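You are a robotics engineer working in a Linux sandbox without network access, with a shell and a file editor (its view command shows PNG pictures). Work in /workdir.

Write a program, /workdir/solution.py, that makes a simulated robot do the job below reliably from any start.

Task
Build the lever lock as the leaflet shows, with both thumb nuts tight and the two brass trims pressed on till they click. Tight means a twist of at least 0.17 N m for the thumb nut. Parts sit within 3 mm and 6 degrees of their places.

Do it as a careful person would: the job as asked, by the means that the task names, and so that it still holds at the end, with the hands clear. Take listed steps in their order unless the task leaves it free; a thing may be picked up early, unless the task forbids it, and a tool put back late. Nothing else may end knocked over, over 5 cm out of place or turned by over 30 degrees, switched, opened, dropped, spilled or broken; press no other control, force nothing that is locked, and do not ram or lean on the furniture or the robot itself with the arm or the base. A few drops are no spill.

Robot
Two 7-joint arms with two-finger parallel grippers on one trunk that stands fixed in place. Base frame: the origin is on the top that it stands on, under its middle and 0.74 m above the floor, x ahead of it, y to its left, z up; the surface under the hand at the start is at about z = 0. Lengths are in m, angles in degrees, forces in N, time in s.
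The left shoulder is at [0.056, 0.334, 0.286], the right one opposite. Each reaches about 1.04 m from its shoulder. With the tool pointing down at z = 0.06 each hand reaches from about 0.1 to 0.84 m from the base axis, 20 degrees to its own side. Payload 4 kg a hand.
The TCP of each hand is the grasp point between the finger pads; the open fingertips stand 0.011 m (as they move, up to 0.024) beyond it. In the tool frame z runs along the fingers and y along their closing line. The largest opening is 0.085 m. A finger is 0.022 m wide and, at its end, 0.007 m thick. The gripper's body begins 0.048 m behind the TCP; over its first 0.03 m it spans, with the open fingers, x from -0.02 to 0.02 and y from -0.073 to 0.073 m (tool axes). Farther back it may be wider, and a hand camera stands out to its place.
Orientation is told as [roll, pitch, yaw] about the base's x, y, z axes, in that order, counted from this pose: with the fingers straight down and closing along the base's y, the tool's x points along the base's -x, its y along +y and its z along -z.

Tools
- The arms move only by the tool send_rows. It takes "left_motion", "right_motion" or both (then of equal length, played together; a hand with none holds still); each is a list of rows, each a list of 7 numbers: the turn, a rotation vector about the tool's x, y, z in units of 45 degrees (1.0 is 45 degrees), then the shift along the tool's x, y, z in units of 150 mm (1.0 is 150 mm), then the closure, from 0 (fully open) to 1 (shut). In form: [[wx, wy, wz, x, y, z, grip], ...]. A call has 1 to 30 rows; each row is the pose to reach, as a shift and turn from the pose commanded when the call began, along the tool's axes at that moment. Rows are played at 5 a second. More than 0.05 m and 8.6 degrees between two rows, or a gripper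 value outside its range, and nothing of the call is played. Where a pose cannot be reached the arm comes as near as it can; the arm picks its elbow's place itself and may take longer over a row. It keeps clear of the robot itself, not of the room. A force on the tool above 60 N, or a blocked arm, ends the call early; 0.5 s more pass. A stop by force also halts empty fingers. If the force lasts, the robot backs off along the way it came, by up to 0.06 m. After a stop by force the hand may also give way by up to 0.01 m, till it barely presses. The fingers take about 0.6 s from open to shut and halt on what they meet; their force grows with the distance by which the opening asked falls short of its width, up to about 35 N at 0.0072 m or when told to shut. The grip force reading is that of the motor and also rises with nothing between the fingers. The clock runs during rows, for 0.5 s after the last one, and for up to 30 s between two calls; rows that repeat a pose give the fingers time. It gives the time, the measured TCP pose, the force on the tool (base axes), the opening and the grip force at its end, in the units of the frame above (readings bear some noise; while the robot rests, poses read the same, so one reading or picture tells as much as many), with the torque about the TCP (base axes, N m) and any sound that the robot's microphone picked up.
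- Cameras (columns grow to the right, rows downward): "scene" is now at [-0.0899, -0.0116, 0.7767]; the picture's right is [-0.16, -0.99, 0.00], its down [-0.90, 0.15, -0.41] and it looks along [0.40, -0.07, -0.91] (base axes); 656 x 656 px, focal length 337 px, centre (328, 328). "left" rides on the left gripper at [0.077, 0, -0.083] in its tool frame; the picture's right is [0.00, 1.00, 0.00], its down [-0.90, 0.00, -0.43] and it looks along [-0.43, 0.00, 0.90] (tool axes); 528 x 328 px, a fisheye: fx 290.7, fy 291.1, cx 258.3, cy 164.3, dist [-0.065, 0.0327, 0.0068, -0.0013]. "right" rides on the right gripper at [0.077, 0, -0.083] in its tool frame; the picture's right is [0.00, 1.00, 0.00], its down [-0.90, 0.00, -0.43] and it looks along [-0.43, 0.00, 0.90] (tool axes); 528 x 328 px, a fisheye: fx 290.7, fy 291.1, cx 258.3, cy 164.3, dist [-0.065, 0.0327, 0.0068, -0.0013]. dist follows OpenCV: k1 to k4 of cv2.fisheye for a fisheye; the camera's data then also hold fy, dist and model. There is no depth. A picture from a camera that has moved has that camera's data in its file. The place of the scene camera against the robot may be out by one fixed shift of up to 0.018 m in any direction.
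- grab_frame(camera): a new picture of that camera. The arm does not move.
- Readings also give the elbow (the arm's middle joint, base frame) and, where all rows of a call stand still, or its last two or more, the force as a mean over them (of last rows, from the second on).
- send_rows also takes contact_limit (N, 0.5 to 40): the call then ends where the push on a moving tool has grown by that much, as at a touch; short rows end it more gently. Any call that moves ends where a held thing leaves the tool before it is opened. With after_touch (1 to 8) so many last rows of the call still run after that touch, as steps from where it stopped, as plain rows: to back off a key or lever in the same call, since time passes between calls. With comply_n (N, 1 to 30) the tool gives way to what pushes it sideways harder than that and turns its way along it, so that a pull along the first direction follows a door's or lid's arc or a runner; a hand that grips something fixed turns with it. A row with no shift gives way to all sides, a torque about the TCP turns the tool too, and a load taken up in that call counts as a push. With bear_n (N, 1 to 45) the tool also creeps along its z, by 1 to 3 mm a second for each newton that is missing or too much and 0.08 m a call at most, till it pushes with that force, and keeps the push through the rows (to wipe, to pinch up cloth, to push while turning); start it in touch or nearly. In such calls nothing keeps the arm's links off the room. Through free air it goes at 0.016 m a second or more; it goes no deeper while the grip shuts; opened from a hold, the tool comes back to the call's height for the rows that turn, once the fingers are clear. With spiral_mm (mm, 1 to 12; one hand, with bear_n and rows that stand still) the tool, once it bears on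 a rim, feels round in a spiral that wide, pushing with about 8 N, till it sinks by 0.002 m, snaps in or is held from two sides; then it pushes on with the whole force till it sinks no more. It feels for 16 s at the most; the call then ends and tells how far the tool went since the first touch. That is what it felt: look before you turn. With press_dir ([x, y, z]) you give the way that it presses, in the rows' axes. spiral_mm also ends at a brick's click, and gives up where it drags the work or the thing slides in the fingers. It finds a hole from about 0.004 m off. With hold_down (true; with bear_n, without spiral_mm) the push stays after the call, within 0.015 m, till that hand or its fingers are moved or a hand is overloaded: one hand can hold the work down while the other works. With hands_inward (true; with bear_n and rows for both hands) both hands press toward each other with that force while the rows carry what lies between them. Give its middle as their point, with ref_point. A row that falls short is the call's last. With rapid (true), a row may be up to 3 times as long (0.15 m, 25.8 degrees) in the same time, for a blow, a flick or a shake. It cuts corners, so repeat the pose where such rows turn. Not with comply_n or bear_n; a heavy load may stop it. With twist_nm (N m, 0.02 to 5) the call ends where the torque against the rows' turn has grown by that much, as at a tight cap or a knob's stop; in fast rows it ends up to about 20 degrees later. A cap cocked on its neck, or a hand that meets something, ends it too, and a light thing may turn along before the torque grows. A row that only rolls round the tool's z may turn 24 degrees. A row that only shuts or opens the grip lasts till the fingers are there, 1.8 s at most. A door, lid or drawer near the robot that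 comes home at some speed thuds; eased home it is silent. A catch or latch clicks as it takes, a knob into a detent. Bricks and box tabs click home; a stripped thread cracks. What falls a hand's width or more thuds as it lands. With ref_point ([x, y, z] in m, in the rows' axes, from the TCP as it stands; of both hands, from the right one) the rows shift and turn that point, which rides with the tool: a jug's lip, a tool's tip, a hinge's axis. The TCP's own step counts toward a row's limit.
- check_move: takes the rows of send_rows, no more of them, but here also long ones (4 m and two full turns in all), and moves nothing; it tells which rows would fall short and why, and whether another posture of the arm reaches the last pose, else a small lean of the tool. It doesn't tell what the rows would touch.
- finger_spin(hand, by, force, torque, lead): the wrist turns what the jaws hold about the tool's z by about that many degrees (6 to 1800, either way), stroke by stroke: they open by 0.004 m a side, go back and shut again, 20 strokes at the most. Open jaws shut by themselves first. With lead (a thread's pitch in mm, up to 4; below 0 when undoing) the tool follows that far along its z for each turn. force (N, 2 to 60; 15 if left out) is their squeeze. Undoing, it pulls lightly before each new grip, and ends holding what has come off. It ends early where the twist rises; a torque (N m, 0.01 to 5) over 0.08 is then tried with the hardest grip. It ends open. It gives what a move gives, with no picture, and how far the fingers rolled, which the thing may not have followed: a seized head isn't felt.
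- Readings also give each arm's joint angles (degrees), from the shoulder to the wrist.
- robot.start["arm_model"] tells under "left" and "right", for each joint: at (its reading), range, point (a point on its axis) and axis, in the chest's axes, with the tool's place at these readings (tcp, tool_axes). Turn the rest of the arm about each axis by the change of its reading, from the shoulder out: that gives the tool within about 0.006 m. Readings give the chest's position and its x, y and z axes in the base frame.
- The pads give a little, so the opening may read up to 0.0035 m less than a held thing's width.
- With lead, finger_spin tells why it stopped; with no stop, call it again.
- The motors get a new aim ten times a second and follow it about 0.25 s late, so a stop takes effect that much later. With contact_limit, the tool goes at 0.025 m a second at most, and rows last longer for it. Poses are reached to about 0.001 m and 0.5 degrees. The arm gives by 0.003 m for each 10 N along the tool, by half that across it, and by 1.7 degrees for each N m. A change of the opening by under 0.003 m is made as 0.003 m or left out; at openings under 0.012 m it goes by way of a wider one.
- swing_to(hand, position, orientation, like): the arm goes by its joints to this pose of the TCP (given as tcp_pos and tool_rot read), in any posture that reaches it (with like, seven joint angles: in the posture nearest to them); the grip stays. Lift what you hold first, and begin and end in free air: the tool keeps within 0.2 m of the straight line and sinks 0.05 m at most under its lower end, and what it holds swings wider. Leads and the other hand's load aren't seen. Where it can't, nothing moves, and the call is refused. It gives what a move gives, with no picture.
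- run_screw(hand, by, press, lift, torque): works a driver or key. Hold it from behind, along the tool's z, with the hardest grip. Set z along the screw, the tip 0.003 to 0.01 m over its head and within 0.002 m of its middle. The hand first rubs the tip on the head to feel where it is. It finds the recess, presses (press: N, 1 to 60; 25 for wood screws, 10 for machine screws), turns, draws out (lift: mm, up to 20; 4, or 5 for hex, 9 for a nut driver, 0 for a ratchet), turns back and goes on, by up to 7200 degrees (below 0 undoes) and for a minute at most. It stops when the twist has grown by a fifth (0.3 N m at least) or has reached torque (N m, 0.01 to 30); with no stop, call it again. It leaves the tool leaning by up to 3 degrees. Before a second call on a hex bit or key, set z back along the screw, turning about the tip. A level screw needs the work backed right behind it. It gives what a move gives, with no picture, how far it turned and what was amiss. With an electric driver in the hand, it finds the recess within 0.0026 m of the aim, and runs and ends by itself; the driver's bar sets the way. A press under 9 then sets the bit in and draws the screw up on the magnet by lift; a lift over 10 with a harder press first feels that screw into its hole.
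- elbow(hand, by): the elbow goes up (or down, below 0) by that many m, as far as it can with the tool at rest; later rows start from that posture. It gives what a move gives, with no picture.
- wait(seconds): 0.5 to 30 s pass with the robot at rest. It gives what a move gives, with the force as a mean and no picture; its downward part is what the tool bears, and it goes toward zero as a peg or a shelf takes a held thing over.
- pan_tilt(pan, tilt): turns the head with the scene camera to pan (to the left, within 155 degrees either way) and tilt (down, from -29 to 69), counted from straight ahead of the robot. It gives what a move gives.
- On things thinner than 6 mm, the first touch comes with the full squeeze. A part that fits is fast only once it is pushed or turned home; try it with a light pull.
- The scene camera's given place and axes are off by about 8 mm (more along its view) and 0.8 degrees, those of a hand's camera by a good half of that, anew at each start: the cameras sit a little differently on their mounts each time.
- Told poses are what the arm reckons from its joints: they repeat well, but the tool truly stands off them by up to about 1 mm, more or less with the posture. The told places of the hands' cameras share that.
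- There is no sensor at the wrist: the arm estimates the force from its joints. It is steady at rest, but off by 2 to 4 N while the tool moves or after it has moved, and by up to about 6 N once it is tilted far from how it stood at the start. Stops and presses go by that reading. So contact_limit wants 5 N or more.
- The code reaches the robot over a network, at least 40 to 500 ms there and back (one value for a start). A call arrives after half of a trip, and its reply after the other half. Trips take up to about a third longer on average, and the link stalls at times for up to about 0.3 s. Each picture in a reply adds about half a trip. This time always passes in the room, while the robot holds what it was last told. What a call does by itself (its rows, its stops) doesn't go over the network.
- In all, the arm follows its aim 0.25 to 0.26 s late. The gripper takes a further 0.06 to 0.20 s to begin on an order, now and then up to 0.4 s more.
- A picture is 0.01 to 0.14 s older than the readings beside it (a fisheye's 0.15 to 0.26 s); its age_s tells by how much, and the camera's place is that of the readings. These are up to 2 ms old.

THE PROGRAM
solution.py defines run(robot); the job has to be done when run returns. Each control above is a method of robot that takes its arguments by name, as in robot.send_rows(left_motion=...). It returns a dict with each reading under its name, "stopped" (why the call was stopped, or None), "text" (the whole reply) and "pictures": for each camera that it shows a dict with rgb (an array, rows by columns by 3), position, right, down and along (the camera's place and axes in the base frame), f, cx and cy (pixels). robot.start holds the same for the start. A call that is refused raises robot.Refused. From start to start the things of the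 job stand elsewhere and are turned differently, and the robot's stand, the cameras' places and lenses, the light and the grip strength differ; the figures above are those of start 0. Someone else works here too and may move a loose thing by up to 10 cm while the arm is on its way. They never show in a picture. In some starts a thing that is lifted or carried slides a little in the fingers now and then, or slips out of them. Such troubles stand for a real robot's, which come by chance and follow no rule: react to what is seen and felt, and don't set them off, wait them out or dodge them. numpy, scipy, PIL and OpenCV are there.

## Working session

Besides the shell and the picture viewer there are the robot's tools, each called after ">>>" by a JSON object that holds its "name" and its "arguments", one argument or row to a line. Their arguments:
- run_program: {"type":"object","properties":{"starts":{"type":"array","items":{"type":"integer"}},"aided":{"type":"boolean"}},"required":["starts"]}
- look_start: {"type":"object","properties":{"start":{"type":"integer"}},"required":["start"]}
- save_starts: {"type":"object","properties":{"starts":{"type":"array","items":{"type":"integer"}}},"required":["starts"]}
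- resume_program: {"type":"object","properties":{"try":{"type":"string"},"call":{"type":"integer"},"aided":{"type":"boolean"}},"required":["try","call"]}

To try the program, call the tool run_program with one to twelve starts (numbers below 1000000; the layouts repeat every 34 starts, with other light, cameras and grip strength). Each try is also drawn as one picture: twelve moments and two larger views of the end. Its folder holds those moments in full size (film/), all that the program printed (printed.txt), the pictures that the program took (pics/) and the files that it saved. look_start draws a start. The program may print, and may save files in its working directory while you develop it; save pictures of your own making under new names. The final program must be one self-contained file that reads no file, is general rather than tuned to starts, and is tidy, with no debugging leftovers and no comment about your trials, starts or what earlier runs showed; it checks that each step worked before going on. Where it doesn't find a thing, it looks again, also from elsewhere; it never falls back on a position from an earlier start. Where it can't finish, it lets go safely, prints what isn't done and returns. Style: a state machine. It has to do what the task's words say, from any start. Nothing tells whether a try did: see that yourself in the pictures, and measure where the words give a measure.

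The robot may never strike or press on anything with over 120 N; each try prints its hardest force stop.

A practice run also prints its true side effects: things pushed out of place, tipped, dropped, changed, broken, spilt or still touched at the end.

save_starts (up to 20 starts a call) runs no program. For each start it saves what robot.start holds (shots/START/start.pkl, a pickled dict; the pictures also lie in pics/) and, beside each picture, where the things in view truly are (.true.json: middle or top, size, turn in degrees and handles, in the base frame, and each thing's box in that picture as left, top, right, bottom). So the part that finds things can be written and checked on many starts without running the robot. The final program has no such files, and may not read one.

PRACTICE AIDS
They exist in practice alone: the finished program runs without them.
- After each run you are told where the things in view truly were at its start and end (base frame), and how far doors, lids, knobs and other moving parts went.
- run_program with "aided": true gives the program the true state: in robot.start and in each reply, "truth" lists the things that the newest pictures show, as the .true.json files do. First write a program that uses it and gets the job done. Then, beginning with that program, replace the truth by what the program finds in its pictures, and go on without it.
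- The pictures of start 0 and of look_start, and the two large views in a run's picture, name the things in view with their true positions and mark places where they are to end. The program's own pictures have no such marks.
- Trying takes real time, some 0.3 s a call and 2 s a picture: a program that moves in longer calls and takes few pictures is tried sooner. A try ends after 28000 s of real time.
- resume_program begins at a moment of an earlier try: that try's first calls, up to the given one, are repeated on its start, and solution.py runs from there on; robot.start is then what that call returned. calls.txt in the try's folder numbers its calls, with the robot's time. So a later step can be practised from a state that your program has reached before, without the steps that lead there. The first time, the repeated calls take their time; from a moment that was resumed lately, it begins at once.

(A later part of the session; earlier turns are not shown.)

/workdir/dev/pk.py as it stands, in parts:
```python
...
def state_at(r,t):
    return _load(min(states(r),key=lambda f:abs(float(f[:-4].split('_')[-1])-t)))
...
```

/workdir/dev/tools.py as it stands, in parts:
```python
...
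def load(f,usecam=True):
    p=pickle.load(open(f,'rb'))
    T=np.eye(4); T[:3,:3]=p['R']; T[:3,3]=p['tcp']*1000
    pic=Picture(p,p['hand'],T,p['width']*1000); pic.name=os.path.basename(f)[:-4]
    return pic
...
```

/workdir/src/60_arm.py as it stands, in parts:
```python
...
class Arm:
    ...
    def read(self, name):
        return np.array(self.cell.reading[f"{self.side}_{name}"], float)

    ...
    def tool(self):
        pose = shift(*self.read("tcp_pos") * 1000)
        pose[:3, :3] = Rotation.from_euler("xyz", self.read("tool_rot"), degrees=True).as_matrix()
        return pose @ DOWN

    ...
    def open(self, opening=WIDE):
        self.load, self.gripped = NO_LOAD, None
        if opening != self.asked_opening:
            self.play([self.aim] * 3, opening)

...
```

```bash
cd /workdir && cat src/80_job.py; cat dev/r_dev.py
```

```text
# ----------------------------------------------------------------------------------------------
# The job: a state machine in which each state is a method that gives the next one
# ----------------------------------------------------------------------------------------------

class Job:
    def __init__(self, robot):
        self.cell = Cell(robot)
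        self.lookout = Lookout(self.cell)
        self.bench = self.planner = self.plan = None
        self.lost, self.goal, self.entry, self.pressed = None, None, 0.0, False
        self.tries, self.poked, self.flaws = collections.Counter(), [], []

    def run(self, state):
        while state:
            try:
                state = state()
            except Slipped as trouble:
                print(f"{self.kind.name}: {trouble}")
                self.bench.loose.remove(self.part)
                self.lost, state = self.arm.tool[:3, 3], self.recover
            except Trouble as trouble:
                print(f"{self.kind.name}: {trouble}")
                state = self.recover
            except Stuck as reason:
                print(f"{self.kind.name}: {reason}")
                state = self.give_up

    @property
    def arm(self):
        return self.plan.arm

    @property
    def part(self):
        return self.plan.part

    @property
    def step(self):
        return STEPS[min(len(self.bench.fitted), len(STEPS) - 1) if self.bench else 0]

    @property
    def kind(self):
        return self.step[0]

    def seat(self, case):
        """The pose in which the next part is let go."""
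        return case @ shift(z=self.kind.drop) @ self.step[1]

    def count(self, what, limit):
        self.tries[what] += 1
        if self.tries[what] > limit:
            raise Stuck(f"too many tries to {what}")
        return self.tries[what]

    # Looking round

    def find_case(self):
        turn_of_head = (None, 0, 40, -40)[self.count("find the case", 4) - 1]
        reply = self.cell.reading
        if turn_of_head is not None:
            self.cell.call("pan_tilt", pan=turn_of_head, tilt=60)
            reply = self.cell.call("grab_frame", camera="scene")
        limbs = [arm.limb for arm in self.cell.arms]
        for _, guess in case_guesses(Picture(reply["pictures"]["scene"], "scene"))[:3]:
            self.cell.room = Room(level(guess), limbs)
            picture, _ = self.lookout.look(apply(level(guess), grid((-90, 0, 90), (-80, 0, 80), 30)), 160, sight=300)
            case, worth = see_case(picture, level(guess), 30)
            note("case", case[:3, 3], yaw_of(case), worth)
            if worth > 0.45:
                self.cell.room = Room(level(case), limbs)
                self.bench = Bench(level(case), self.cell.room)
                self.planner = Planner(self.bench)
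                self.bench.observe(picture)
                return self.survey
        return self.find_case

    def scan(self, spots, height, kinds):
        """Looks at the spots until all parts of these kinds have been seen for sure."""
        while len(spots) > 2 and set(kinds) & set(self.bench.missing()):
            try:
                picture, shown = self.lookout.look(spots, height, sight=1.9 * height)
            except NoWay:
                return
            self.bench.observe(picture)
            note("scan", len(spots), shown.sum(), [kind.name for kind in self.bench.missing()])
            if not shown.any():
                return
            spots = spots[~shown]

    def survey(self):
        self.scan(self.bench.spots(), 240, self.bench.wanted)
        return self.choose

    def seek(self):
        """Looks for the next part round the place where it was lost, then everywhere, then from nearer."""
        self.count("find it", 8)
        spots = self.bench.spots()
        if self.lost is None:
            self.scan(spots, (240, 170, 200, 150)[self.count("search the bench", 4) - 1], [self.kind])
        else:
            self.scan(spots[length((spots - self.lost)[:, :2]) < 130], 190, [self.kind])
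            self.lost = None
        return self.seek if len(self.bench.of_kind(self.kind)) < self.bench.wanted.count(self.kind) else self.choose

    # Taking a part

    def choose(self):
        if len(self.bench.fitted) == len(STEPS):
            return self.finish
        parts = self.bench.of_kind(self.kind)
        if not parts:
            return self.seek
        willing = [arm for arm in self.cell.arms if self.tries[arm.side] <= self.tries[self.cell.other(arm).side] + 1]
        goal = self.seat(self.bench.case)
        plan = self.planner.plan(willing, parts, goal) or (len(willing) < 2 and self.planner.plan(self.cell.arms, parts, goal))
        if not plan:
            self.count("find a way to take it", 2)
            self.lost = parts[0].middle
            self.bench.refute(parts[0])
            return self.seek
        self.plan = plan
        note("plan", self.kind.name, self.arm.side, plan.cost, plan.final, 180 - tilt_of(plan.take.tool), 180 - tilt_of(plan.put.tool), plan.take.cost, plan.put.cost)
        return self.approach

    def hover(self, tool, lift, least):
        """The pose at least `lift` over this one where the fingers can open, and how far they can: `least` or more."""
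        headroom = Relief(tool[:3, 3], self.bench.things()).headroom(apply(tool, hand_points(WIDE, 50, 15)), 6)
        pose = shift(z=max(lift, 6 - headroom)) @ tool
        clear = (opening for opening in (WIDE, 65, 45) if self.cell.room.clearance(apply(pose, hand_points(opening))) > 5)
        return pose, max(least, next(clear, least))

    def approach(self):
        """Goes over the part and looks whether it still lies as it did."""
        self.count("get at it", 14)
        arm, part, take = self.arm, self.part, self.plan.take
        hover, opening = self.hover(take.tool, 45, take.opening)
        if opening < arm.asked_opening:
            arm.open(opening)
        self.cell.travel(arm, [raised(hover), hover, take.tool])
        arm.move(hover, opening, step=25, rest=1)
        picture = arm.look()
        now = self.bench.track(picture, part)
        if part.kind not in (COVER, KEY):
            now = max(now, self.bench.recognise(picture, part.kind, part.middle), key=lambda sighting: sighting.worth)
        note("close look", now.worth, (inverse(part.pose) @ now.pose)[:3, 3], rotation_vector(inverse(part.pose) @ now.pose))
        if now.worth < 0.42:
            self.lost = part.middle
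            self.bench.refute(part)
            self.bench.observe(picture)
            return self.seek
        part.pose, part.worth, part.eye = now.pose, max(now.worth, Bench.SURE + 0.01), now.eye
        self.bench.observe(picture, part)
        again = self.planner.stand(self.plan, part.pose)
        if again and again.cost < take.cost + 1 and np.all(apart(again.tool, take.tool) < (15, 25)):
            self.plan = self.plan._replace(take=again)
            return self.grasp
        state = self.choose()
        if state == self.approach and self.part is part and self.arm is arm:
            if np.all(apart(self.plan.take.tool, take.tool) < (15, 25)):
                return self.grasp
        return state

    def grasp(self):
        arm, take, width = self.arm, self.plan.take, self.plan.width
        arm.move(self.hover(take.tool, 30, take.opening)[0], take.opening, step=15, rest=2)
        fingers = apply(take.tool, hand_points(take.opening))
        depth = -Relief(take.tool[:3, 3], self.bench.things()).headroom(fingers, 12)
        arm.move(shift(z=min(max(depth, 0) + 8, arm.aim[2, 3] - take.tool[2, 3])) @ take.tool, step=6)
        arm.feel(take.tool, step=2)
        off = (inverse(arm.tool) @ take.tool)[:3, 3]
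        note("down", off, take.opening, arm.opening)
        if arm.tool[2, 3] - take.tool[2, 3] > 2.5:
            raise Trouble("the fingers met something beside it")
        if not arm.close_on(width):
            note("closed", arm.opening, width)
            arm.open(take.opening)
            raise Trouble("the fingers did not close on it")
        note("closed", arm.opening, width, arm.read("ft_force"))
        self.plan = self.plan._replace(held=shift(off[0], 0, off[2]) @ self.plan.held)
        arm.load, arm.gripped = load_of(self.kind, self.plan.held), arm.opening
        arm.move(shift(z=20) @ arm.aim, step=5)
        return self.gauge if self.kind is KNOB and self.plan.final else self.carry

    def gauge(self):
        """Measures how the knob's square spindle is turned, against several backgrounds until they agree."""
        arm, held, base = self.arm, self.plan.held, self.arm.aim
        fingers = apply(base, np.r_[apply(held, KNOB.shape.points), hand_points(self.plan.width)])
        lift = max(0, 10 - Relief(base[:3, 3], self.bench.things(self.part)).headroom(fingers, 45))
        votes = np.array([(0, 0.3)])
        for z, yaw in (0, 0), (lift + 15, 0), (lift + 15, 30), (lift + 15, -30), (lift + 40, -60), (lift + 40, 0), (lift + 40, 60):
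            tool = about(base, yaw) @ shift(z=z) @ base
            if yaw and not self.cell.passes(arm, tool):
                continue
            arm.move(tool, step=15)
            picture = arm.look()
            votes = np.r_[votes, [see_spindle(picture, fit([picture], KNOB_HEAD, arm.tool @ held, [1, 1, 1, 0.5, 0.5, 0]))]]
            offsets = wrap(votes[:, 0] - votes[:, :1], 90)
            support = votes[:, 1] * np.exp(-(offsets / 3.5) ** 2)
            best = support.sum(1).argmax()
            if support[best].sum() > 3.3:
                break
        held = held @ turn(z=votes[best, 0] + np.average(offsets[best], weights=support[best]))
        note("gauge", votes, yaw_of(inverse(self.plan.held) @ held))
        self.plan = self.plan._replace(held=held)
        put = self.planner.stand(self.plan, self.seat(self.bench.case), seat=True)
        if not put:
            return self.set_down
        self.plan = self.plan._replace(put=put)
        return self.carry

    # Putting it in its place

    def carry(self):
        arm, put = self.arm, self.plan.put
        points = np.r_[apply(put.pose, self.kind.shape.points), apply(put.tool, hand_points(self.plan.width))]
        self.entry = max(4, -Relief(put.pose[:3, 3], self.bench.things(self.part)).headroom(points, 3))
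        self.goal = put.pose
        above = shift(z=self.entry + 6) @ put.pose @ inverse(self.plan.held)
        turns = strokes(put.pose, put.tool) if self.plan.final and self.kind is NUT else []
        self.cell.bring(arm, [above, put.tool, *turns], apply(inverse(put.tool), points), self.bench.things(self.part))
        arm.move(above, step=6)
        self.tries["insert"] = 0
        return self.align if self.plan.final else self.insert

    def align(self):
        """Measures the case and the held part in one picture, so that the camera's own errors cancel."""
        arm, plan = self.arm, self.plan
        picture = arm.look()
        held, worth = see_held(picture, self.kind, plan.held, 0.05 if self.tries["insert"] else 0.25)
        case, borne_out = see_case(picture, self.bench.case, 0, [(self.kind.shape, arm.tool @ held)], self.bench.assembly())
        grip = shift(z=tip_depth(arm.opening) - 5); change = inverse(grip) @ held @ inverse(plan.held) @ grip
        note("align", borne_out, (inverse(self.bench.case) @ case)[:3, 3], "held", worth, change[:3, 3], rotation_vector(change))
        show(picture, [(self.bench.assembly(), case), (self.kind.shape, arm.tool @ held)])
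        if borne_out < 0.25 or np.any(apart(case, self.bench.case) > (4, 2)):
            case = self.bench.case
        self.plan = plan._replace(held=held)
        if np.any(apart(inverse(held), inverse(plan.held)) > (2.5, 4)):
            self.count("follow its slides", 8)
            put = self.planner.stand(self.plan, self.seat(self.bench.case), seat=True)
            note("slid", put and put.cost)
            if not put:
                return self.set_down
            self.plan = self.plan._replace(put=put)
            arm.load = load_of(self.kind, held)
            if np.any(apart(put.tool, plan.put.tool) > (15, 20)):
                return self.carry
        twin = inverse(self.seat(self.bench.case)) @ self.plan.put.pose
        self.goal = level(self.seat(case), self.seat(case)[2, 3]) @ twin
        return self.insert

    def insert(self):
        """Lowers the part by feel. Where it does not go in, it is measured anew, and then tried a little to each side."""
        arm, failures = self.arm, self.tries["insert"]
        aside = ((0, 0), (0, 0), (1.2, 0), (-1.2, 0), (0, 1), (0, -1), (2.4, 0), (-2.4, 0), (3.6, 0), (-3.6, 0))
        self.goal = shift(*apply(turn(z=yaw_of(arm.aim @ DOWN)), [*aside[failures], 0])) @ self.goal
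        target = self.goal @ inverse(self.plan.held)
        above = shift(z=self.entry + 2) @ target
        arm.move(above, step=4)
        self.cell.sounds.clear()
        arm.feel(shift(z=-2) @ target)
        note("insert", (inverse(self.bench.case) @ arm.tool - inverse(self.bench.case) @ target)[:3, 3], arm.read("ft_force"))
        if arm.tool[2, 3] - target[2, 3] > self.kind.slack and self.plan.final:
            self.tries["insert"] += 1
            arm.move(shift(z=4) @ above, step=4)
            if self.tries["insert"] == len(aside):
                raise Trouble("it does not go into its place")
            return self.align
        return self.screw if self.plan.final and self.kind is NUT else self.release

    def screw(self):
        """Runs the nut down in strokes round its stud, until the fingers slip on it under a firm twist."""
        arm, seated = self.arm, self.goal @ inverse(self.plan.held)
        height, half = arm.tool[2, 3] - seated[2, 3], STROKE / 2

        def sweep(start, end, z):
            return [about(self.goal, yaw) @ shift(z=z) @ seated for yaw in np.linspace(start, end, 13)]

        arm.play(sweep(0, -half, height - 1.5))
        arm.load, arm.gripped = NO_LOAD, None
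        idle, firm = [0.0], 0
        while firm < 3 and height > -3:
            back, onward = sweep(-half, half, max(height, 0)), sweep(half, -half, max(height, 0) - 0.3)
            arm.play([arm.aim, *back, back[-1], *onward], [self.plan.put.opening] * 14 + [0] * 14)
            if not arm.holds(self.plan.width):
                break
            height -= STROKE / 360 * PITCH
            firm += arm.twist - np.median(idle) > TIGHT and height < 3
            idle += [arm.twist] * bool(height > 3)
            note("~stroke", height, arm.twist, yaw_of(arm.tool @ inverse(arm.aim)), arm.read("wrist_torque")[2], arm.read("ft_force"), arm.opening)
        if firm < 3:
            arm.open(self.plan.put.opening)
            self.part.pose, self.part.eye = self.goal, self.goal[:3, 3] + 300 * UP
            raise Trouble("it did not run down tight")
        note("tight", height)
        return self.release

    def release(self):
        arm, opening = self.arm, self.plan.put.opening
        arm.play([arm.tool if self.kind.drop else arm.aim])
        arm.open(opening)
        self.part.pose = self.plan.put.pose
        self.pressed = "snap" in self.cell.sounds
        hover, opening = self.hover(arm.aim, 45, opening)
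        arm.move(shift(z=15) @ arm.aim, step=4)
        arm.move(hover, step=12)
        if not self.plan.final:
            self.count("take it anew", 6)
            self.part.eye = self.part.middle + 300 * UP
            return self.choose
        self.part.pose = shift(z=-self.kind.drop) @ self.part.pose
        arm.open(opening)
        return self.inspect

    def inspect(self):
        """Looks whether the part sits in its place."""
        kind, place = self.step
        picture, others = self.arm.look(), self.bench.lock()
        case, worth = see_case(picture, self.bench.case, 0, [(kind.shape, self.part.pose)], self.bench.assembly())
        pose = fit([picture], kind.shape, case @ place, [1.5, 1.5, 0.5, 0.5, 0.5, 3], others=others)
        off = inverse(case @ place) @ pose
        note("inspect", worth, agreement(picture, kind.shape, pose, others), likeness(picture, kind, pose, others), off[:3, 3], rotation_vector(off))
        show(picture, [(self.bench.assembly(), case), (kind.shape, pose)])
        self.goal = level(inverse(case) @ pose, place[2, 3])
        return self.press if kind in TRIMS and not self.pressed else self.note_done

    def press(self):
        """Pushes the trim with the fingertips, harder and harder, until it clicks."""
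        pokes = self.planner.pokes([self.arm, self.cell.other(self.arm)], Part(self.kind, shift(z=-0.5) @ self.bench.case @ self.goal))
        arm, tool = next((poke for poke in pokes if all(apart(poke[1], old)[1] > 55 for old in self.poked)), pokes[0])
        above = shift(z=12) @ tool
        self.cell.travel(arm, [raised(above), tool])
        arm.move(above, POKE, step=15, rest=1)
        arm.feel(shift(z=-4) @ tool)
        self.cell.sounds.clear()
        self.poked.append(tool)
        touch = arm.aim
        while "snap" not in self.cell.sounds and arm.read("ft_force")[2] < 54 and touch[2, 3] - arm.aim[2, 3] < 32:
            note("~push", touch[2, 3] - arm.aim[2, 3], arm.read("ft_force"), (arm.tool - tool)[:3, 3], arm.opening)
            if arm.move(shift(z=-3 if arm.read("ft_force")[2] < 42 else -1.2) @ arm.aim, step=1, rest=1):
                break
        note("press", self.cell.sounds, arm.read("ft_force"), (arm.tool - tool)[:3, 3], 180 - tilt_of(tool))
        arm.move(above, step=5)
        arm.rise()
        if "snap" not in self.cell.sounds:
            if len(self.poked) < 4:
                return self.press
            self.flaws.append(f"the {self.kind.name} did not click")
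        return self.note_done

    def note_done(self):
        self.bench.loose.remove(self.part)
        self.bench.fitted.append((self.kind, self.goal))
        self.tries.clear()
        self.poked.clear()
        return self.choose

    # Troubles, and the end

    def recover(self):
        self.count("get over troubles", 10)
        if self.plan is None:
            return self.choose if self.bench else self.find_case
        if self.arm.gripped:
            self.tries[self.arm.side] += 1
            return self.set_down
        self.arm.move(shift(z=20) @ self.arm.tool, step=5)
        self.arm.rise()
        if self.tries["get over troubles"] > 1:
            self.cell.stand_back(self.bench.case[:3, 3] + 200 * UP)
        if self.lost is not None:
            return self.seek
        self.tries[self.arm.side] += 1
        return self.choose

    def set_down(self):
        plan = self.planner.way_down(self.plan)
        if not plan:
            raise Stuck("there is no place to set it down")
        self.plan = plan
        return self.carry

    def give_up(self):
        for arm in self.cell.arms:
            with contextlib.suppress(Trouble):
                if arm.gripped:
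                    arm.feel(shift(z=-arm.aim[2, 3]) @ arm.aim, step=3)
                    arm.open(arm.opening + 6)
            with contextlib.suppress(Trouble):
                arm.rise()
        left = STEPS[len(self.bench.fitted):] if self.bench else STEPS
        print("Not done:", ", ".join(kind.name for kind, _ in left))

    def finish(self):
        for arm in self.cell.arms:
            arm.rise()
        print("Not done: " + ", ".join(self.flaws) if self.flaws else "The lock is built.")


def run(robot):
    job = Job(robot)
    job.run(job.find_case)


# ---- development harness ----
import pickle, glob, os, json, traceback
np.set_printoptions(precision=2,suppress=True,linewidth=200)
_G=dict(n=0,calls=0,pic=0,job=None,state='')
_KINDS={K.name:K for K in [s[0] for s in STEPS]+BOARDS}
def _fmt(a):
    if isinstance(a,(float,np.floating)): return '%.2f'%a
    if isinstance(a,np.ndarray): return '['+' '.join('%.2f'%x for x in a.ravel())+']'
    return str(a)
def note(*a):
    with open('log.txt','a') as f: f.write('%d %.0fs '%(_G['calls'],_G.get('t',0))+' '.join(map(_fmt,a))+'\n')
def show(pic,items,s=3):
    im=cv2.resize(np.ascontiguousarray(pic.rgb[:,:,::-1]),None,fx=s,fy=s,interpolation=cv2.INTER_CUBIC)
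    for k,(sh,T) in enumerate(items):
        idx,_=pic.visible(sh,T,[o for o in items if o[0] is not sh])
        for q in pic.project(apply(T,sh.points[idx]))*s+(s-1)/2:
            cv2.circle(im,tuple(np.round(q*16).astype(int)),9,[(0,255,0),(255,0,255),(0,0,255),(255,255,0)][k%4],-1,cv2.LINE_AA,4)
    cv2.imwrite('o%03d_%s.jpg'%(_G['pic'],_G['state']),cv2.rotate(im,cv2.ROTATE_180),[1,88])
class _P(pickle.Pickler):
    def persistent_id(self,o):
        if isinstance(o,Kind): return ('K',o.name)
        if o is _G['robot']: return ('R',)
        if isinstance(o,type) and globals().get(o.__name__) is o and o.__module__==Job.__module__: return ('T',o.__name__)
        if isinstance(o,Shape):
            for k,v in globals().items():
                if v is o: return ('T',k)
            for k,v in _KINDS.items():
                if v.shape is o: return ('S',k)
    def reducer_override(self,o):
        if isinstance(o,Picture):
            d={k:v for k,v in vars(o).items() if k in('camera','tool','opening','fingers','rgb','focal','centre','fisheye','told','pose','balls')}
            d['tints']={}
            return object.__new__,(Picture,),d
        return NotImplemented
class _U(pickle.Unpickler):
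    def persistent_load(self,p):
        return _KINDS[p[1]] if p[0]=='K' else _G['robot'] if p[0]=='R' else _KINDS[p[1]].shape if p[0]=='S' else globals()[p[1]]
Picture.image=functools.cached_property(lambda s:s.rgb.astype(np.float32)); Picture.image.__set_name__(Picture,'image')
def _dump(o,f):
    with open(f,'wb') as h: _P(h).dump(o)
def _load(f):
    with open(f,'rb') as h: return _U(h).load()
_call=Cell.call
def _logged(self,name,**k):
    try: r=_call(self,name,**k)
    except NoWay as e: note('REFUSED',name,e,{a:np.round(b,3).tolist() if a!='hand' else b for a,b in k.items() if 'motion' not in a}); raise
    finally: _G['calls']+=1
    _G['t']=r.get('time_s',_G.get('t',0)); _G['last']=r
    extra=[l for l in r.get('text','').split('\n') if not l.startswith(('left','right','time_s','chest','head pan','taken','stopped','strokes','fingers rolled'))]
    if r.get('stopped') and 'as much as was asked' not in r['stopped'] or extra: note('!!',name,r.get('stopped'),extra)
    with open('text.txt','a') as f: f.write('#%d %s %s\n%s\n'%(_G['calls'],name,{a:b for a,b in k.items() if 'motion' not in a},r.get('text','')))
    return r
Cell.call=_logged
_play=Arm.play
def _played(self,poses,*a,**k):
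    r=_play(self,poses,*a,**k)
    with open('aims.txt','a') as f: f.write(json.dumps([_G['calls'],self.side,bool(r),poses[-1].tolist(),self.tool.tolist(),self.joints.tolist(),self.read('ft_force').tolist()])+'\n')
    return r
Arm.play=_played
_look=Arm.look
def _saved(self):
    p=_look(self); _G['pic']+=1; _dump(p,'p%03d_%s.pkl'%(_G['pic'],_G['state'])); return p
Arm.look=_saved
def _key(r): return '%.4f_%.4f_%.1f'%(sum(r['left_tcp_pos']),sum(r['right_tcp_pos']),r['time_s'])
def _hook(job,state):
    _G['state']=state.__name__; _G['job']=job
    if _G.get('last') and job.bench:
        keep=job.cell.reading; job.cell.reading={k:v for k,v in keep.items() if k not in('pictures','truth')}
        os.makedirs('st',exist_ok=True); f='st/%s.pkl'%_key(keep)
        if not os.path.exists(f): _dump((job,state.__name__,_G['calls'],_G['pic']),f)
        job.cell.reading=keep
    note('>>',state.__name__,len(job.bench.fitted) if job.bench else '')
def _wrap(name):
    f=getattr(Job,name)
    @functools.wraps(f)
    def g(self,*a):
        if _G.get('depth'): return f(self,*a)
        _hook(self,g); t0=time.process_time(); _G['depth']=1
        try:
            if STOP(self,name): return None
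            return f(self,*a)
        except (Trouble,Stuck) as e: note('TROUBLE',name,e); raise
        finally:
            _G['depth']=0
            if time.process_time()-t0>8: note('cpu',time.process_time()-t0)
    setattr(Job,name,g)
def STOP(job,name): return False
_run=run
def run(robot):
    _G['robot']=robot
    for n in STATES: _wrap(n)
    try:
        if robot.start['time_s']>0.5:
            num=lambda k:np.array(list(map(float,k.split('_'))))*(100,100,1)
            f=min(sorted(glob.glob('/workdir/runs/*_%s/st/*.pkl'%os.getcwd().split('_')[-1]),reverse=True),key=lambda f:round(length(num(os.path.basename(f)[:-4])-num(_key(robot.start))),1))
            note('key',_key(robot.start))
            job,name,_G['calls'],_G['pic']=_load(f); job.cell.reading=robot.start; note('resumed',f)
            job.run(RESUME(job,name))
        else: _run(robot)
    except Exception: note(traceback.format_exc()); print(traceback.format_exc()[-600:])
def RESUME(job,name): return getattr(job,name)
STATES='find_case survey seek choose approach grasp gauge carry align insert screw press release inspect note_done recover set_down give_up finish'.split()
```

```bash
cd /workdir && for k in 136 146 148 152 137 138 139 141 143 144 145 150; do echo == $k; grep -h "REFUSED\|TROUBLE" runs/026_start$k/log.txt | cut -c1-330 | uniq -f2 | head -12; done
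```

```text
== 136
154 364s TROUBLE carry it slipped out of the right hand
403 781s REFUSED swing_to swing_to was refused: it found no way there; nothing moved {'hand': 'left', 'position': [0.222, -0.352, 0.14], 'orientation': [0.0, 0.0, -34.187], 'like': [76.562, 66.807, -0.002, 23.591, 0.002, 89.599, 137.615]}
404 781s TROUBLE approach swing_to was refused: it found no way there; nothing moved
405 783s REFUSED swing_to swing_to was refused: it found no way there; nothing moved {'hand': 'left', 'position': [0.222, -0.352, 0.14], 'orientation': [0.0, 0.0, -34.187], 'like': [76.562, 66.807, -0.002, 23.591, 0.002, 89.599, 137.615]}
406 783s TROUBLE approach swing_to was refused: it found no way there; nothing moved
420 812s TROUBLE carry it slipped out of the right hand
433 837s TROUBLE grasp the fingers met something beside it
521 1006s TROUBLE approach too many tries to get at it
== 146
73 195s REFUSED swing_to swing_to was refused: it found no way there; nothing moved {'hand': 'right', 'position': [0.144, 0.265, 0.14], 'orientation': [0.0, -5.0, 52.91], 'like': [83.13, 44.455, -0.01, 71.551, 2.913, 59.706, 148.391]}
74 195s TROUBLE approach swing_to was refused: it found no way there; nothing moved
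75 197s REFUSED swing_to swing_to was refused: it found no way there; nothing moved {'hand': 'right', 'position': [0.144, 0.265, 0.14], 'orientation': [0.0, -5.0, 52.91], 'like': [83.13, 44.455, -0.01, 71.551, 2.913, 59.706, 148.391]}
76 197s TROUBLE approach swing_to was refused: it found no way there; nothing moved
251 475s TROUBLE approach the left arm cannot make way
279 546s TROUBLE approach the left hand finds no way there
== 148
127 267s REFUSED swing_to swing_to was refused: it found no way there; nothing moved {'hand': 'left', 'position': [0.29, -0.359, 0.26], 'orientation': [51.716, 17.658, 175.16], 'like': [51.506, 36.27, -23.449, 93.467, -74.55, 0.314, 23.82]}
128 267s TROUBLE carry swing_to was refused: it found no way there; nothing moved
128 267s REFUSED swing_to swing_to was refused: it found no way there; nothing moved {'hand': 'left', 'position': [0.197, -0.337, 0.283], 'orientation': [51.629, 15.391, 171.18], 'like': [57.2, 28.993, -23.45, 100.628, -74.55, 0.429, 18.153]}
129 267s TROUBLE carry swing_to was refused: it found no way there; nothing moved
129 267s REFUSED swing_to swing_to was refused: it found no way there; nothing moved {'hand': 'left', 'position': [0.197, -0.337, 0.283], 'orientation': [51.629, 15.391, 171.18], 'like': [57.2, 28.993, -23.45, 100.628, -74.55, 0.429, 18.153]}
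130 267s TROUBLE carry swing_to was refused: it found no way there; nothing moved
130 267s REFUSED swing_to swing_to was refused: it found no way there; nothing moved {'hand': 'left', 'position': [0.197, -0.337, 0.283], 'orientation': [51.629, 15.391, 171.18], 'like': [57.2, 28.993, -23.45, 100.628, -74.55, 0.429, 18.153]}
131 267s TROUBLE carry swing_to was refused: it found no way there; nothing moved
131 267s REFUSED swing_to swing_to was refused: it found no way there; nothing moved {'hand': 'left', 'position': [0.197, -0.337, 0.283], 'orientation': [51.629, 15.391, 171.18], 'like': [57.2, 28.993, -23.45, 100.628, -74.55, 0.429, 18.153]}
132 267s TROUBLE carry swing_to was refused: it found no way there; nothing moved
132 267s REFUSED swing_to swing_to was refused: it found no way there; nothing moved {'hand': 'left', 'position': [0.197, -0.337, 0.283], 'orientation': [51.629, 15.391, 171.18], 'like': [57.2, 28.993, -23.45, 100.628, -74.55, 0.429, 18.153]}
133 267s TROUBLE carry swing_to was refused: it found no way there; nothing moved
== 152
368 711s TROUBLE grasp the fingers met something beside it
370 715s REFUSED swing_to swing_to was refused: it found no way there; nothing moved {'hand': 'right', 'position': [0.116, 0.246, 0.14], 'orientation': [0.0, -5.0, 179.425], 'like': [81.701, 45.048, 0.001, 70.332, -5.454, 65.387, -79.978]}
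371 715s TROUBLE approach swing_to was refused: it found no way there; nothing moved
== 137
70 374s TROUBLE approach too many tries to get at it
== 138
== 139
== 141
== 143
125 297s TROUBLE carry it slipped out of the left hand
494 929s TROUBLE insert it does not go into its place
1091 2214s TROUBLE grasp the fingers did not close on it
1097 2226s TROUBLE seek too many tries to find it
== 144
== 145
581 1340s TROUBLE grasp the fingers did not close on it
== 150
```

```bash
cd /workdir && cat dev/pk.py; cat dev/t_moves.py; cat dev/ed.py; cat l.sh; cat dev/fake.py
```

```text
"""tools + loaders for the harness' pickles"""
exec(open('/workdir/dev/tools.py').read())
_n,_s=note,show
exec(open('/workdir/dev/r_dev.py').read())
note,show=_n,_s
_G['robot']=object()
def rundir(r): return sorted(glob.glob(f'/workdir/runs/{r}*'))[-1]
def pic(r,n):
    f=glob.glob(f'{rundir(r)}/p{n:03d}_*.pkl')[0]; p=_load(f); p.name=os.path.basename(f)[:-4]; return p
def states(r):
    """call number -> (job, state name, calls, pics)"""
    out=[]
    for f in glob.glob(f'{rundir(r)}/st/*.pkl'): out.append((float(f[:-4].split('_')[-1]),f))
    return [f for _,f in sorted(out)]
def state_at(r,t):
    return _load(min(states(r),key=lambda f:abs(float(f[:-4].split('_')[-1])-t)))
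def raw(p,s=2,box=None):
    return overlay(p,[],s=s,box=box or [0,0,528,328])
# blind offline run of all motions (fake robot, true poses)
exec(open('/workdir/dev/fake.py').read())
src=open('/workdir/dev/t_plan.py').read(); exec(src[src.index('KINDS='):src.index("if __name__")])
Arm.picture=lambda s,f: Picture(f,s.side,s.tool,s.opening)
class F(Fake):
    def grab_frame(s,camera): return s.r
_c=Cell.call
def call(self,name,**k):
    r=dict(getattr(self.robot,name)(**k)); r.setdefault('text',''); r['stopped']=None; self.reading=r; return r
Cell.call=call
LOG=[]
def note(*a): LOG.append(' '.join(map(str,a)))
def blind(k,rng,looks=True):
    _,b=setup(k); rob=F(k); cell=Cell(rob); cell.room=b.room; job=Job.__new__(Job); job.cell=cell; job.bench=b; job.planner=Planner(b)
    job.lookout=Lookout(cell); job.tries=collections.Counter(); job.lost=None; out=[]; t0=time.time(); hops=[]
    for K,G in STEPS:
        parts=b.of_kind(K)
        try:
          for _ in range(3 if parts else 0):
            LOG.clear(); st='look'
            if looks:
                sp=b.spots(); c=sp[rng.integers(len(sp))]
                try: job.lookout.look(sp[length(sp-c)<130],rng.choice([130,190,240]),sight=400)
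                except NoWay as e: out.append(f'look {apply(inverse(b.case),c).round()} {e}')
            job.choose(); pl=job.plan; arm=job.arm; st='approach'
            hover,op=job.hover(pl.take.tool,45,pl.take.opening)
            cell.travel(arm,[raised(hover),hover,pl.take.tool]); arm.move(pl.take.tool,step=25)
            arm.load=load_of(K,pl.held); arm.move(shift(z=20)@arm.aim); st='carry'; n=len(rob.log)
            job.carry(); hops.append(len(rob.log)-n)
            if 'high carry' in LOG: out.append(f'{K.name}: high')
            arm.move(pl.put.tool,step=25); arm.load=NO_LOAD; arm.move(shift(z=45)@arm.aim)
            pl.part.pose=pl.put.pose
            if pl.final: break
        except (Trouble,Stuck) as e:
            out.append(f'{K.name}: {st} {e}')
            for a in cell.arms: a.load=NO_LOAD
        if parts: b.loose.remove(job.part if job.part in b.loose else parts[0])
        b.fitted.append((K,G))
    print(k,'%.0fs'%(time.time()-t0),'hops',np.mean(hops).round(1),max(hops),'|',' | '.join(out),flush=True)
if __name__=='__main__':
  for k in (list(map(int,sys.argv[1:])) if sys.argv[1] not in 'ab' else range('ab'.index(sys.argv[1]),34,2)):
    blind(k,np.random.default_rng(k))

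def sub(f,a,b):
    f='/workdir/src/'+[g for g in __import__('os').listdir('/workdir/src') if g.startswith(str(f))][0]
    s=open(f).read(); assert s.count(a)==1,(f,a,s.count(a)); open(f,'w').write(s.replace(a,b))
def cut(f,a,b,new):
    "replaces from the start of a up to (not including) b"
    f='/workdir/src/'+[g for g in __import__('os').listdir('/workdir/src') if g.startswith(str(f))][0]
    s=open(f).read(); assert s.count(a)==1,(f,a,s.count(a)); i=s.index(a); j=s.index(b,i+1) if b else len(s); open(f,'w').write(s[:i]+new+s[j:])
#!/bin/bash
# l.sh RUN_START [from pattern] [n lines] : condensed log
d=$(ls -d /workdir/runs/${1%_*}*_start${1#*_} | tail -1)
grep -v -e '>>' -e ' ~' -e ' cpu ' $d/log.txt | awk '/ scan /{n++; if(n>3) next} !/ scan /{n=0} {print}' | grep -m1 -A${3:-400} -e "${2:-.}" | cut -c1-${W:-170}
# kinematic stand-in for the robot, for testing planners offline
exec(open('/workdir/dev/tools.py').read())
class Fake:
    class Refused(Exception): pass
    def __init__(s,k):
        s.start=pickle.load(open(f'/workdir/shots/{k}/start.pkl','rb')); s.r=dict(s.start); s.t=0; s.log=[]
        s.L={h:Limb(s.start['arm_model'][h],np.array(s.start['chest position'])) for h in ('left','right')}
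    def set(s,h,q):
        T=s.L[h].frames(q)[2]; s.r=dict(s.r); s.r[h+'_joint angles']=q; s.r[h+'_tcp_pos']=T[:3,3]/1000
        s.r[h+'_tool_rot']=Rotation.from_matrix((T@DOWN)[:3,:3]).as_euler('xyz',degrees=True); return s.r
    def swing_to(s,hand,position,orientation,like):
        d=np.abs(np.array(like)-s.r[hand+'_joint angles']).max(); s.t+=d/20+0.5; s.log.append((hand[0],round(d)))
        return s.set(hand,np.array(like))
    def send_rows(s,**k):
        for h in ('left','right'):
            if h+'_motion' in k:
                q=np.array(s.r[h+'_joint angles']); T=s.L[h].frames(q)[2]
                for row in k[h+'_motion']:
                    q=s.L[h].solve(q,T@shift(*np.array(row[3:6])*150)@turn(*np.array(row[:3])*45)); s.t+=0.2
                s.set(h,q)
        s.t+=0.5
        return s.r
    def grab_frame(s,camera): return s.r
CASES=pickle.load(open('/workdir/dev/cases.pkl','rb'))
time.sleep=lambda t:None
```

```bash
cd /workdir && cat > dev/q1.py <<'E'
exec(open('/workdir/dev/pk.py').read())
for r,t in (('026_start136',781),('026_start146',195),('026_start148',267),('026_start152',715)):
    job,name,c,p=state_at(r,t)
    print(r,name,c, job.cell.reading['time_s'])
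    for a in job.cell.arms: print('  ',a.side,a.joints,a.tool[:3,3].round())
E
OMP_NUM_THREADS=1 python dev/q1.py; ./l.sh 026_148 "plan follower" 12; ./l.sh 026_146 "195s" 14;  ./l.sh 026_152 "711s" 14; ./l.sh 026_136 "781s" 14; grep -c "swing_to" runs/026_start1*/text.txt; python - <<'E'
import pickle
s=pickle.load(open('/workdir/shots/0/start.pkl','rb'))
print(s['arm_model']['left']['range'])
E
```

```text
026_start136 recover 404 781.2
   left [16.8 35.7  1.3 50.3 -0.5 93.9 25.4] [597. 173. 340.]
   right [ 91.9 -25.9  -2.  118.7  -0.8  87.1 -37.9] [  45. -200.  339.]
026_start146 recover 74 195.2
   left [  4.9  -1.4   4.7 101.9   0.1  79.4 138.6] [360. 328. 340.]
   right [ 41.6  31.4  -0.2  83.5   0.1  65.2 142.5] [435.   6. 204.]
026_start148 recover 128 266.8
   left [  60.7   36.5  -46.9  100.5 -149.1  -56.9   23.9] [  50. -109.  148.]
   right [-98.4 -15.3  -2.  113.   -0.3  82.4 121. ] [  41. -529.  340.]
026_start152 choose 370 714.7
   left [-49.  -13.7  -0.5  86.2  -0.3 107.6 -21. ] [195. 478. 480.]
   right [ 81.5  44.   -0.2  71.   -5.5  65.  -87.1] [116. 246. 147.]
114 237s plan follower left 0.98 True 0.00 0.00 0.92 0.06
121 256s close look 0.84 [1.25 0.39 0.00] [-0.00 -0.00 0.11]
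124 262s down [-0.44 -0.62 -0.26] 31.80 31.20
125 264s closed 22.40 21.80 [-1.80 1.80 1.10]
126 265s high carry
127 267s REFUSED swing_to swing_to was refused: it found no way there; nothing moved {'hand': 'left', 'position': [0.29, -0.359, 0.26], 'orientation': [51.716, 17.658, 17
128 267s TROUBLE carry swing_to was refused: it found no way there; nothing moved
128 267s high carry
128 267s REFUSED swing_to swing_to was refused: it found no way there; nothing moved {'hand': 'left', 'position': [0.197, -0.337, 0.283], 'orientation': [51.629, 15.391, 
129 267s TROUBLE carry swing_to was refused: it found no way there; nothing moved
129 267s high carry
129 267s REFUSED swing_to swing_to was refused: it found no way there; nothing moved {'hand': 'left', 'position': [0.197, -0.337, 0.283], 'orientation': [51.629, 15.391, 
130 267s TROUBLE carry swing_to was refused: it found no way there; nothing moved
73 195s REFUSED swing_to swing_to was refused: it found no way there; nothing moved {'hand': 'right', 'position': [0.144, 0.265, 0.14], 'orientation': [0.0, -5.0, 52.91],
74 195s TROUBLE approach swing_to was refused: it found no way there; nothing moved
75 197s plan snib right 3.36 True 5.00 5.00 2.82 0.54
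75 197s REFUSED swing_to swing_to was refused: it found no way there; nothing moved {'hand': 'right', 'position': [0.144, 0.265, 0.14], 'orientation': [0.0, -5.0, 52.91],
76 197s TROUBLE approach swing_to was refused: it found no way there; nothing moved
78 205s plan snib left 11.82 False 36.00 36.00 4.16 3.16
83 223s close look 0.71 [-0.28 -0.51 -0.00] [-0.00 0.00 -1.53]
87 231s down [0.06 -0.25 0.75] 25.60 26.00
88 232s closed 22.00 21.60 [-0.50 -0.10 -1.90]
112 260s insert [0.40 -0.03 1.50] [0.80 -0.10 4.90]
116 266s plan snib left 0.21 True 0.00 0.00 0.09 0.12
121 273s close look 0.77 [1.30 -0.12 -0.00] [0.00 0.00 0.04]
124 280s down [0.28 0.03 0.10] 38.00 38.40
125 282s closed 27.90 28.00 [-0.50 -0.20 0.70]
133 289s held [0.82 0.62 0.64 0.60]
368 711s down [0.44 -0.10 6.83] 20.30 20.40
368 711s TROUBLE grasp the fingers met something beside it
370 715s plan sleeve right 3.96 True 5.00 5.00 2.71 1.25
370 715s REFUSED swing_to swing_to was refused: it found no way there; nothing moved {'hand': 'right', 'position': [0.116, 0.246, 0.14], 'orientation': [0.0, -5.0, 179.42
371 715s TROUBLE approach swing_to was refused: it found no way there; nothing moved
373 736s plan sleeve left 8.90 True 36.00 36.00 3.21 5.69
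377 750s close look 0.57 [0.31 0.45 0.00] [0.00 -0.00 0.54]
380 757s down [-0.36 0.01 -0.17] 24.30 24.40
381 759s closed 15.70 14.30 [2.00 -1.30 -0.60]
390 769s held [0.74 0.51 0.51 0.49]
390 769s align 0.61 [0.58 0.47 0.39] held 0.74 [-0.16 0.02 -0.17] [-0.05 -0.03 0.83]
392 777s insert [0.14 -0.32 -2.19] [1.70 0.80 -0.20]
398 785s inspect 0.64 0.85 0.28 [1.41 0.19 0.39] [-0.02 0.20 -0.35]
398 785s plan key barrel left 6.14 True 20.00 20.00 1.71 3.83
403 795s close look 0.81 [-0.06 0.68 -0.00] [-0.00 -0.00 0.84]
403 781s REFUSED swing_to swing_to was refused: it found no way there; nothing moved {'hand': 'left', 'position': [0.222, -0.352, 0.14], 'orientation': [0.0, 0.0, -34.187
404 781s TROUBLE approach swing_to was refused: it found no way there; nothing moved
405 783s plan clear plate left 2.30 True 0.00 0.00 2.23 0.07
405 783s REFUSED swing_to swing_to was refused: it found no way there; nothing moved {'hand': 'left', 'position': [0.222, -0.352, 0.14], 'orientation': [0.0, 0.0, -34.187
406 783s TROUBLE approach swing_to was refused: it found no way there; nothing moved
407 786s plan clear plate right 4.52 True 20.00 20.00 2.19 1.73
410 795s close look 0.91 [-0.02 -0.16 -0.00] [-0.00 0.00 -0.08]
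413 802s down [0.48 0.22 0.25] 23.80 24.00
414 803s closed 14.00 13.80 [-1.50 -0.60 1.60]
420 812s !! swing_to stopped (right hand): the held thing left the tool; the commanded pose is now the measured one []
420 812s TROUBLE carry it slipped out of the right hand
426 822s scan 61 58 []
426 822s plan clear plate right 1.57 True 5.00 5.00 1.05 0.51
429 830s close look 0.54 [1.43 -0.68 0.00] [-0.00 0.00 0.15]
433 837s down [-0.05 -0.05 4.38] 23.80 23.60
runs/026_start136/text.txt:164
runs/026_start137/text.txt:22
runs/026_start138/text.txt:223
runs/026_start139/text.txt:190
runs/026_start141/text.txt:227
runs/026_start143/text.txt:296
runs/026_start144/text.txt:222
runs/026_start145/text.txt:211
runs/026_start146/text.txt:204
runs/026_start148/text.txt:49
runs/026_start150/text.txt:243
runs/026_start152/text.txt:220
[[-175.0, 175.0], [-126.0, 126.0], [-175.0, 175.0], [2.0, 145.0], [-175.0, 175.0], [-117.0, 117.0], [-175.0, 175.0]]
```

```bash
cd /workdir && grep -A14 "^#36[0-9] \|^#37[0-2] " runs/026_start152/text.txt | grep "^#\|right_tcp_pos\|right_joint\|right_width\|left_joint" | cut -c1-260 | tail -50
```

```text
#360 send_rows {}
left_joint angles: [-49.1, -13.7, -0.5, 86.2, -0.4, 107.6, -21.0]
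right_tcp_pos: [0.2028, 0.3922, 0.1173]
#361 send_rows {}
left_joint angles: [-49.1, -13.7, -0.5, 86.1, -0.4, 107.6, -21.0]
right_tcp_pos: [0.2027, 0.3921, 0.1389]
right_width: 0.0244
#362 swing_to {'hand': 'right', 'position': [0.1409864284740696, 0.24219138675985233, 0.1998778879410432], 'orientation': [0.004858898545892667, 0.0022443945727237367, 173.77819370126406], 'like': [81.80737981014788, 41.26140687625968, -0.0, 65.88152644659822,
left_joint angles: [-49.1, -13.7, -0.5, 86.2, -0.4, 107.6, -21.0]
right_tcp_pos: [0.1408, 0.242, 0.1997]
right_width: 0.0244
#363 swing_to {'hand': 'right', 'position': [0.11555997295616657, 0.2461856429949687, 0.14], 'orientation': [-3.2256874393932953e-06, -5.000001455318729, 171.22645183532208], 'like': [81.6836162244586, 44.54335820030786, -0.00023699999858648328, 71.36496792269
left_joint angles: [-49.1, -13.7, -0.5, 86.2, -0.4, 107.6, -21.0]
right_tcp_pos: [0.1151, 0.246, 0.1396]
right_width: 0.0244
#364 send_rows {}
left_joint angles: [-49.1, -13.7, -0.5, 86.2, -0.4, 107.6, -21.0]
right_tcp_pos: [0.1156, 0.2456, 0.0769]
right_width: 0.0244
#365 grab_frame {'camera': 'right'}
#366 send_rows {}
left_joint angles: [-49.1, -13.7, -0.5, 86.2, -0.4, 107.6, -21.0]
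right_tcp_pos: [0.1159, 0.2463, 0.0688]
right_width: 0.0204
#367 send_rows {}
left_joint angles: [-49.1, -13.7, -0.5, 86.2, -0.4, 107.6, -21.0]
right_tcp_pos: [0.1156, 0.2462, 0.0645]
right_width: 0.0204
#368 send_rows {'contact_limit': 6}
left_joint angles: [-49.0, -13.7, -0.5, 86.2, -0.3, 107.6, -21.0]
right_tcp_pos: [0.1158, 0.2461, 0.039]
right_width: 0.0204
#369 send_rows {}
left_joint angles: [-49.0, -13.7, -0.5, 86.2, -0.3, 107.6, -21.0]
right_tcp_pos: [0.116, 0.2459, 0.0663]
right_width: 0.0204
#370 send_rows {}
left_joint angles: [-49.0, -13.7, -0.5, 86.2, -0.3, 107.6, -21.0]
right_tcp_pos: [0.1159, 0.2457, 0.1473]
right_width: 0.0204
#372 send_rows {}
left_joint angles: [-49.0, -13.7, -0.5, 86.2, -0.3, 107.6, -21.0]
right_tcp_pos: [0.1156, 0.246, 0.1571]
right_width: 0.0204
```

```bash
cd /workdir && ./l.sh 026_137 "plan spring" 40; ls runs/026_start137/*.pkl | head -30; cat dev/tools.py | head -60
```

```text
8 48s plan spring right 17.01 True 20.00 20.00 4.25 8.21
11 77s close look 0.75 [-0.82 2.43 0.00] [0.00 0.00 1.41]
11 77s plan spring right 12.11 True 0.00 0.00 3.97 6.14
15 102s close look 0.72 [-1.50 -0.04 0.00] [-0.00 -0.00 -4.56]
15 102s plan spring right 15.24 True 15.00 15.00 4.43 7.51
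19 121s close look 0.39 [14.28 -7.97 0.00] [0.00 0.00 -27.16]
22 126s scan 43 43 []
22 126s plan spring right 12.36 True 0.00 0.00 4.77 6.14
25 148s close look 0.69 [-2.31 0.22 -0.00] [-0.00 -0.00 -4.11]
25 148s plan spring right 18.53 True 20.00 20.00 5.77 8.21
29 171s close look 0.72 [2.80 0.52 0.00] [-0.00 0.00 5.24]
29 171s plan spring right 11.56 True 0.00 0.00 3.97 6.14
33 195s close look 0.73 [-2.51 -0.16 -0.00] [0.00 -0.00 -1.88]
33 195s plan spring right 18.43 True 20.00 20.00 5.67 8.21
37 218s close look 0.71 [1.79 0.69 0.00] [-0.00 0.00 4.86]
37 218s plan spring right 11.07 True 0.00 0.00 3.48 6.14
41 243s close look 0.63 [-1.81 -0.74 -0.00] [0.00 -0.00 -3.38]
41 243s plan spring right 16.99 True 20.00 20.00 4.23 8.21
45 265s close look 0.76 [1.58 0.52 -0.00] [0.00 0.00 2.05]
45 265s plan spring right 11.57 True 0.00 0.00 3.97 6.14
49 288s close look 0.70 [-1.83 -1.27 0.00] [-0.00 -0.00 -7.43]
49 288s plan spring right 22.52 False 52.00 52.00 10.11 6.11
54 310s close look 0.66 [0.39 2.36 0.00] [-0.00 0.00 1.17]
54 310s plan spring right 14.30 True 0.00 0.00 6.16 6.14
59 332s close look 0.73 [-0.24 -1.24 -0.00] [0.00 -0.00 4.03]
59 332s plan spring right 16.99 True 20.00 20.00 4.23 8.21
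63 354s close look 0.79 [1.66 0.37 0.00] [-0.00 0.00 -3.61]
63 354s plan spring right 15.24 True 15.00 15.00 4.43 7.51
67 370s close look 0.40 [8.00 -4.88 -0.00] [-0.00 0.00 -35.11]
70 374s scan 44 44 []
70 374s plan spring right 11.91 False 28.00 28.00 5.12 3.84
70 374s TROUBLE approach too many tries to get at it
runs/026_start137/p001_find_case.pkl
runs/026_start137/p002_survey.pkl
runs/026_start137/p003_survey.pkl
runs/026_start137/p004_survey.pkl
runs/026_start137/p005_approach.pkl
runs/026_start137/p006_approach.pkl
runs/026_start137/p007_approach.pkl
runs/026_start137/p008_seek.pkl
runs/026_start137/p009_approach.pkl
runs/026_start137/p010_approach.pkl
runs/026_start137/p011_approach.pkl
runs/026_start137/p012_approach.pkl
runs/026_start137/p013_approach.pkl
runs/026_start137/p014_approach.pkl
runs/026_start137/p015_approach.pkl
runs/026_start137/p016_approach.pkl
runs/026_start137/p017_approach.pkl
runs/026_start137/p018_approach.pkl
runs/026_start137/p019_approach.pkl
runs/026_start137/p020_seek.pkl
import sys, os, glob, pickle, time
sys.path.insert(0,'/workdir/dev')
for _f in sorted(glob.glob('/workdir/src/[1-8]*.py')):
    exec(compile(open(_f).read(),_f,'exec'))
np.set_printoptions(precision=2,suppress=True,linewidth=200)
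def load(f,usecam=True):
    p=pickle.load(open(f,'rb'))
    T=np.eye(4); T[:3,:3]=p['R']; T[:3,3]=p['tcp']*1000
    pic=Picture(p,p['hand'],T,p['width']*1000); pic.name=os.path.basename(f)[:-4]
    return pic
def overlay(pic,items,s=4,pad=25,box=None,rot=True,others=()):
    """items: (shape,pose) list -> BGR crop with the model edges drawn"""
    uvs=[]
    for sh,T in items:
        idx,_=pic.visible(sh,T,[o for o in list(items)+list(others) if o[0] is not sh])
        uvs.append(pic.project(apply(T,sh.points[idx])))
    if box is None:
        a=np.concatenate(uvs); c=(a.min(0)+a.max(0))/2 if len(a) else np.array([260,160])
        if np.ndim(pad): h=np.array(pad)
        else: h=(a.max(0)-a.min(0))/2+pad
        box=[*np.round(c-h).astype(int),*(np.round(c-h).astype(int)+np.round(2*h).astype(int))]
    M=np.array([[s,0,-box[0]*s+(s-1)/2],[0,s,-box[1]*s+(s-1)/2]],float)
    im=cv2.warpAffine(np.ascontiguousarray(pic.rgb[:,:,::-1]),M,(int((box[2]-box[0])*s),int((box[3]-box[1])*s)),flags=cv2.INTER_CUBIC)
    for k,uv in enumerate(uvs):
        for q in uv@M[:,:2].T+M[:,2]:
            cv2.circle(im,tuple(np.round(q*16).astype(int)),10,[(0,255,0),(255,0,255),(0,0,255),(255,255,0)][k%4],-1,cv2.LINE_AA,4)
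    if rot: im=cv2.rotate(im,cv2.ROTATE_180)
    cv2.putText(im,getattr(pic,'name',''),(3,14),0,0.5,(0,255,255),1)
    return im
def tile(ims,out,cols=3):
    h=max(i.shape[0] for i in ims); w=max(i.shape[1] for i in ims)
    ims=[cv2.copyMakeBorder(i,0,h-i.shape[0],0,w-i.shape[1],0) for i in ims]
    while len(ims)%cols: ims.append(ims[0]*0)
    cv2.imwrite(out,np.vstack([np.hstack(ims[i:i+cols]) for i in range(0,len(ims),cols)]))
def rectify(pic,T,x0,x1,y0,y1,res=0.1,grid=5):
    u,v=np.meshgrid(np.arange(x0,x1,res),np.arange(y1,y0,-res))
    m=pic.project(apply(T,np.stack([u,v,0*u],-1))).astype(np.float32)
    im=cv2.remap(np.ascontiguousarray(pic.rgb[:,:,::-1]),m[...,0],m[...,1],cv2.INTER_CUBIC)
    if grid:
        for x in range(int(np.ceil(x0/grid)*grid),int(x1)+1,grid):
            for y in range(int(np.ceil(y0/grid)*grid),int(y1)+1,grid):
                cv2.circle(im,(round((x-x0)/res),round((y1-y)/res)),3 if x==0 and y==0 else 1,(0,0,255) if x%10==0 and y%10==0 else (0,255,0),-1)
            if x%10==0: cv2.putText(im,str(x),(round((x-x0)/res)-8,im.shape[0]-3),0,0.4,(255,255,0),1)
        for y in range(int(np.ceil(y0/10)*10),int(y1)+1,10): cv2.putText(im,str(y),(1,round((y1-y)/res)+4),0,0.4,(255,255,0),1)
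    cv2.putText(im,getattr(pic,'name',''),(30,14),0,0.5,(0,255,255),1)
    return im
def mount(x): return shift(77,0,-83)@nudge(x)@shift(-77,0,83)@MOUNT0
MOUNT0=np.eye(4); MOUNT0[:3,:3]=np.array([[0,1,0],[-.9026,0,-.4305],[-.4305,0,.9026]]).T; MOUNT0[:3,3]=[77,0,-83]
def survey(k):
    f=sorted(glob.glob(f'/workdir/runs/*_start{k}/survey.pkl'))[-1]; d=pickle.load(open(f,'rb')); pics=[]
    for q in d['pics']:
        p=Picture.__new__(Picture); p.__dict__.update(q); p.image=p.rgb.astype(np.float32)
        p.balls=NO_LOAD; p.tints={}; p.fingers=[(FINGER,pose) for pose in finger_poses(p.tool,p.opening)]; p.pose=p.tool@d['mounts'][p.camera]; pics.append(p)
    return pics,d['case']
def truth(k):
    import json
    return json.load(open(glob.glob(f'/workdir/shots/{k%34}/pics/*scene.true.json')[0]))['things']
SURVEYS=[0,2,4,33,35,37]+list(range(39,67))
NAMES={'latch bolt':LATCH,'latch spring':SPRING,'latch follower':FOLLOWER,'snib slide':SNIB,'dead bolt':DEAD_BOLT,'key barrel':BARREL,'spacer sleeve':SLEEVE,'clear lock plate':COVER,'spindle knob':KNOB,'lever key':KEY,'thumb nut':NUT,'knob rose':ROUND_TRIM,**{l.name+' plate':l for l in LEVERS}}
def true_poses(k,things=None):
```

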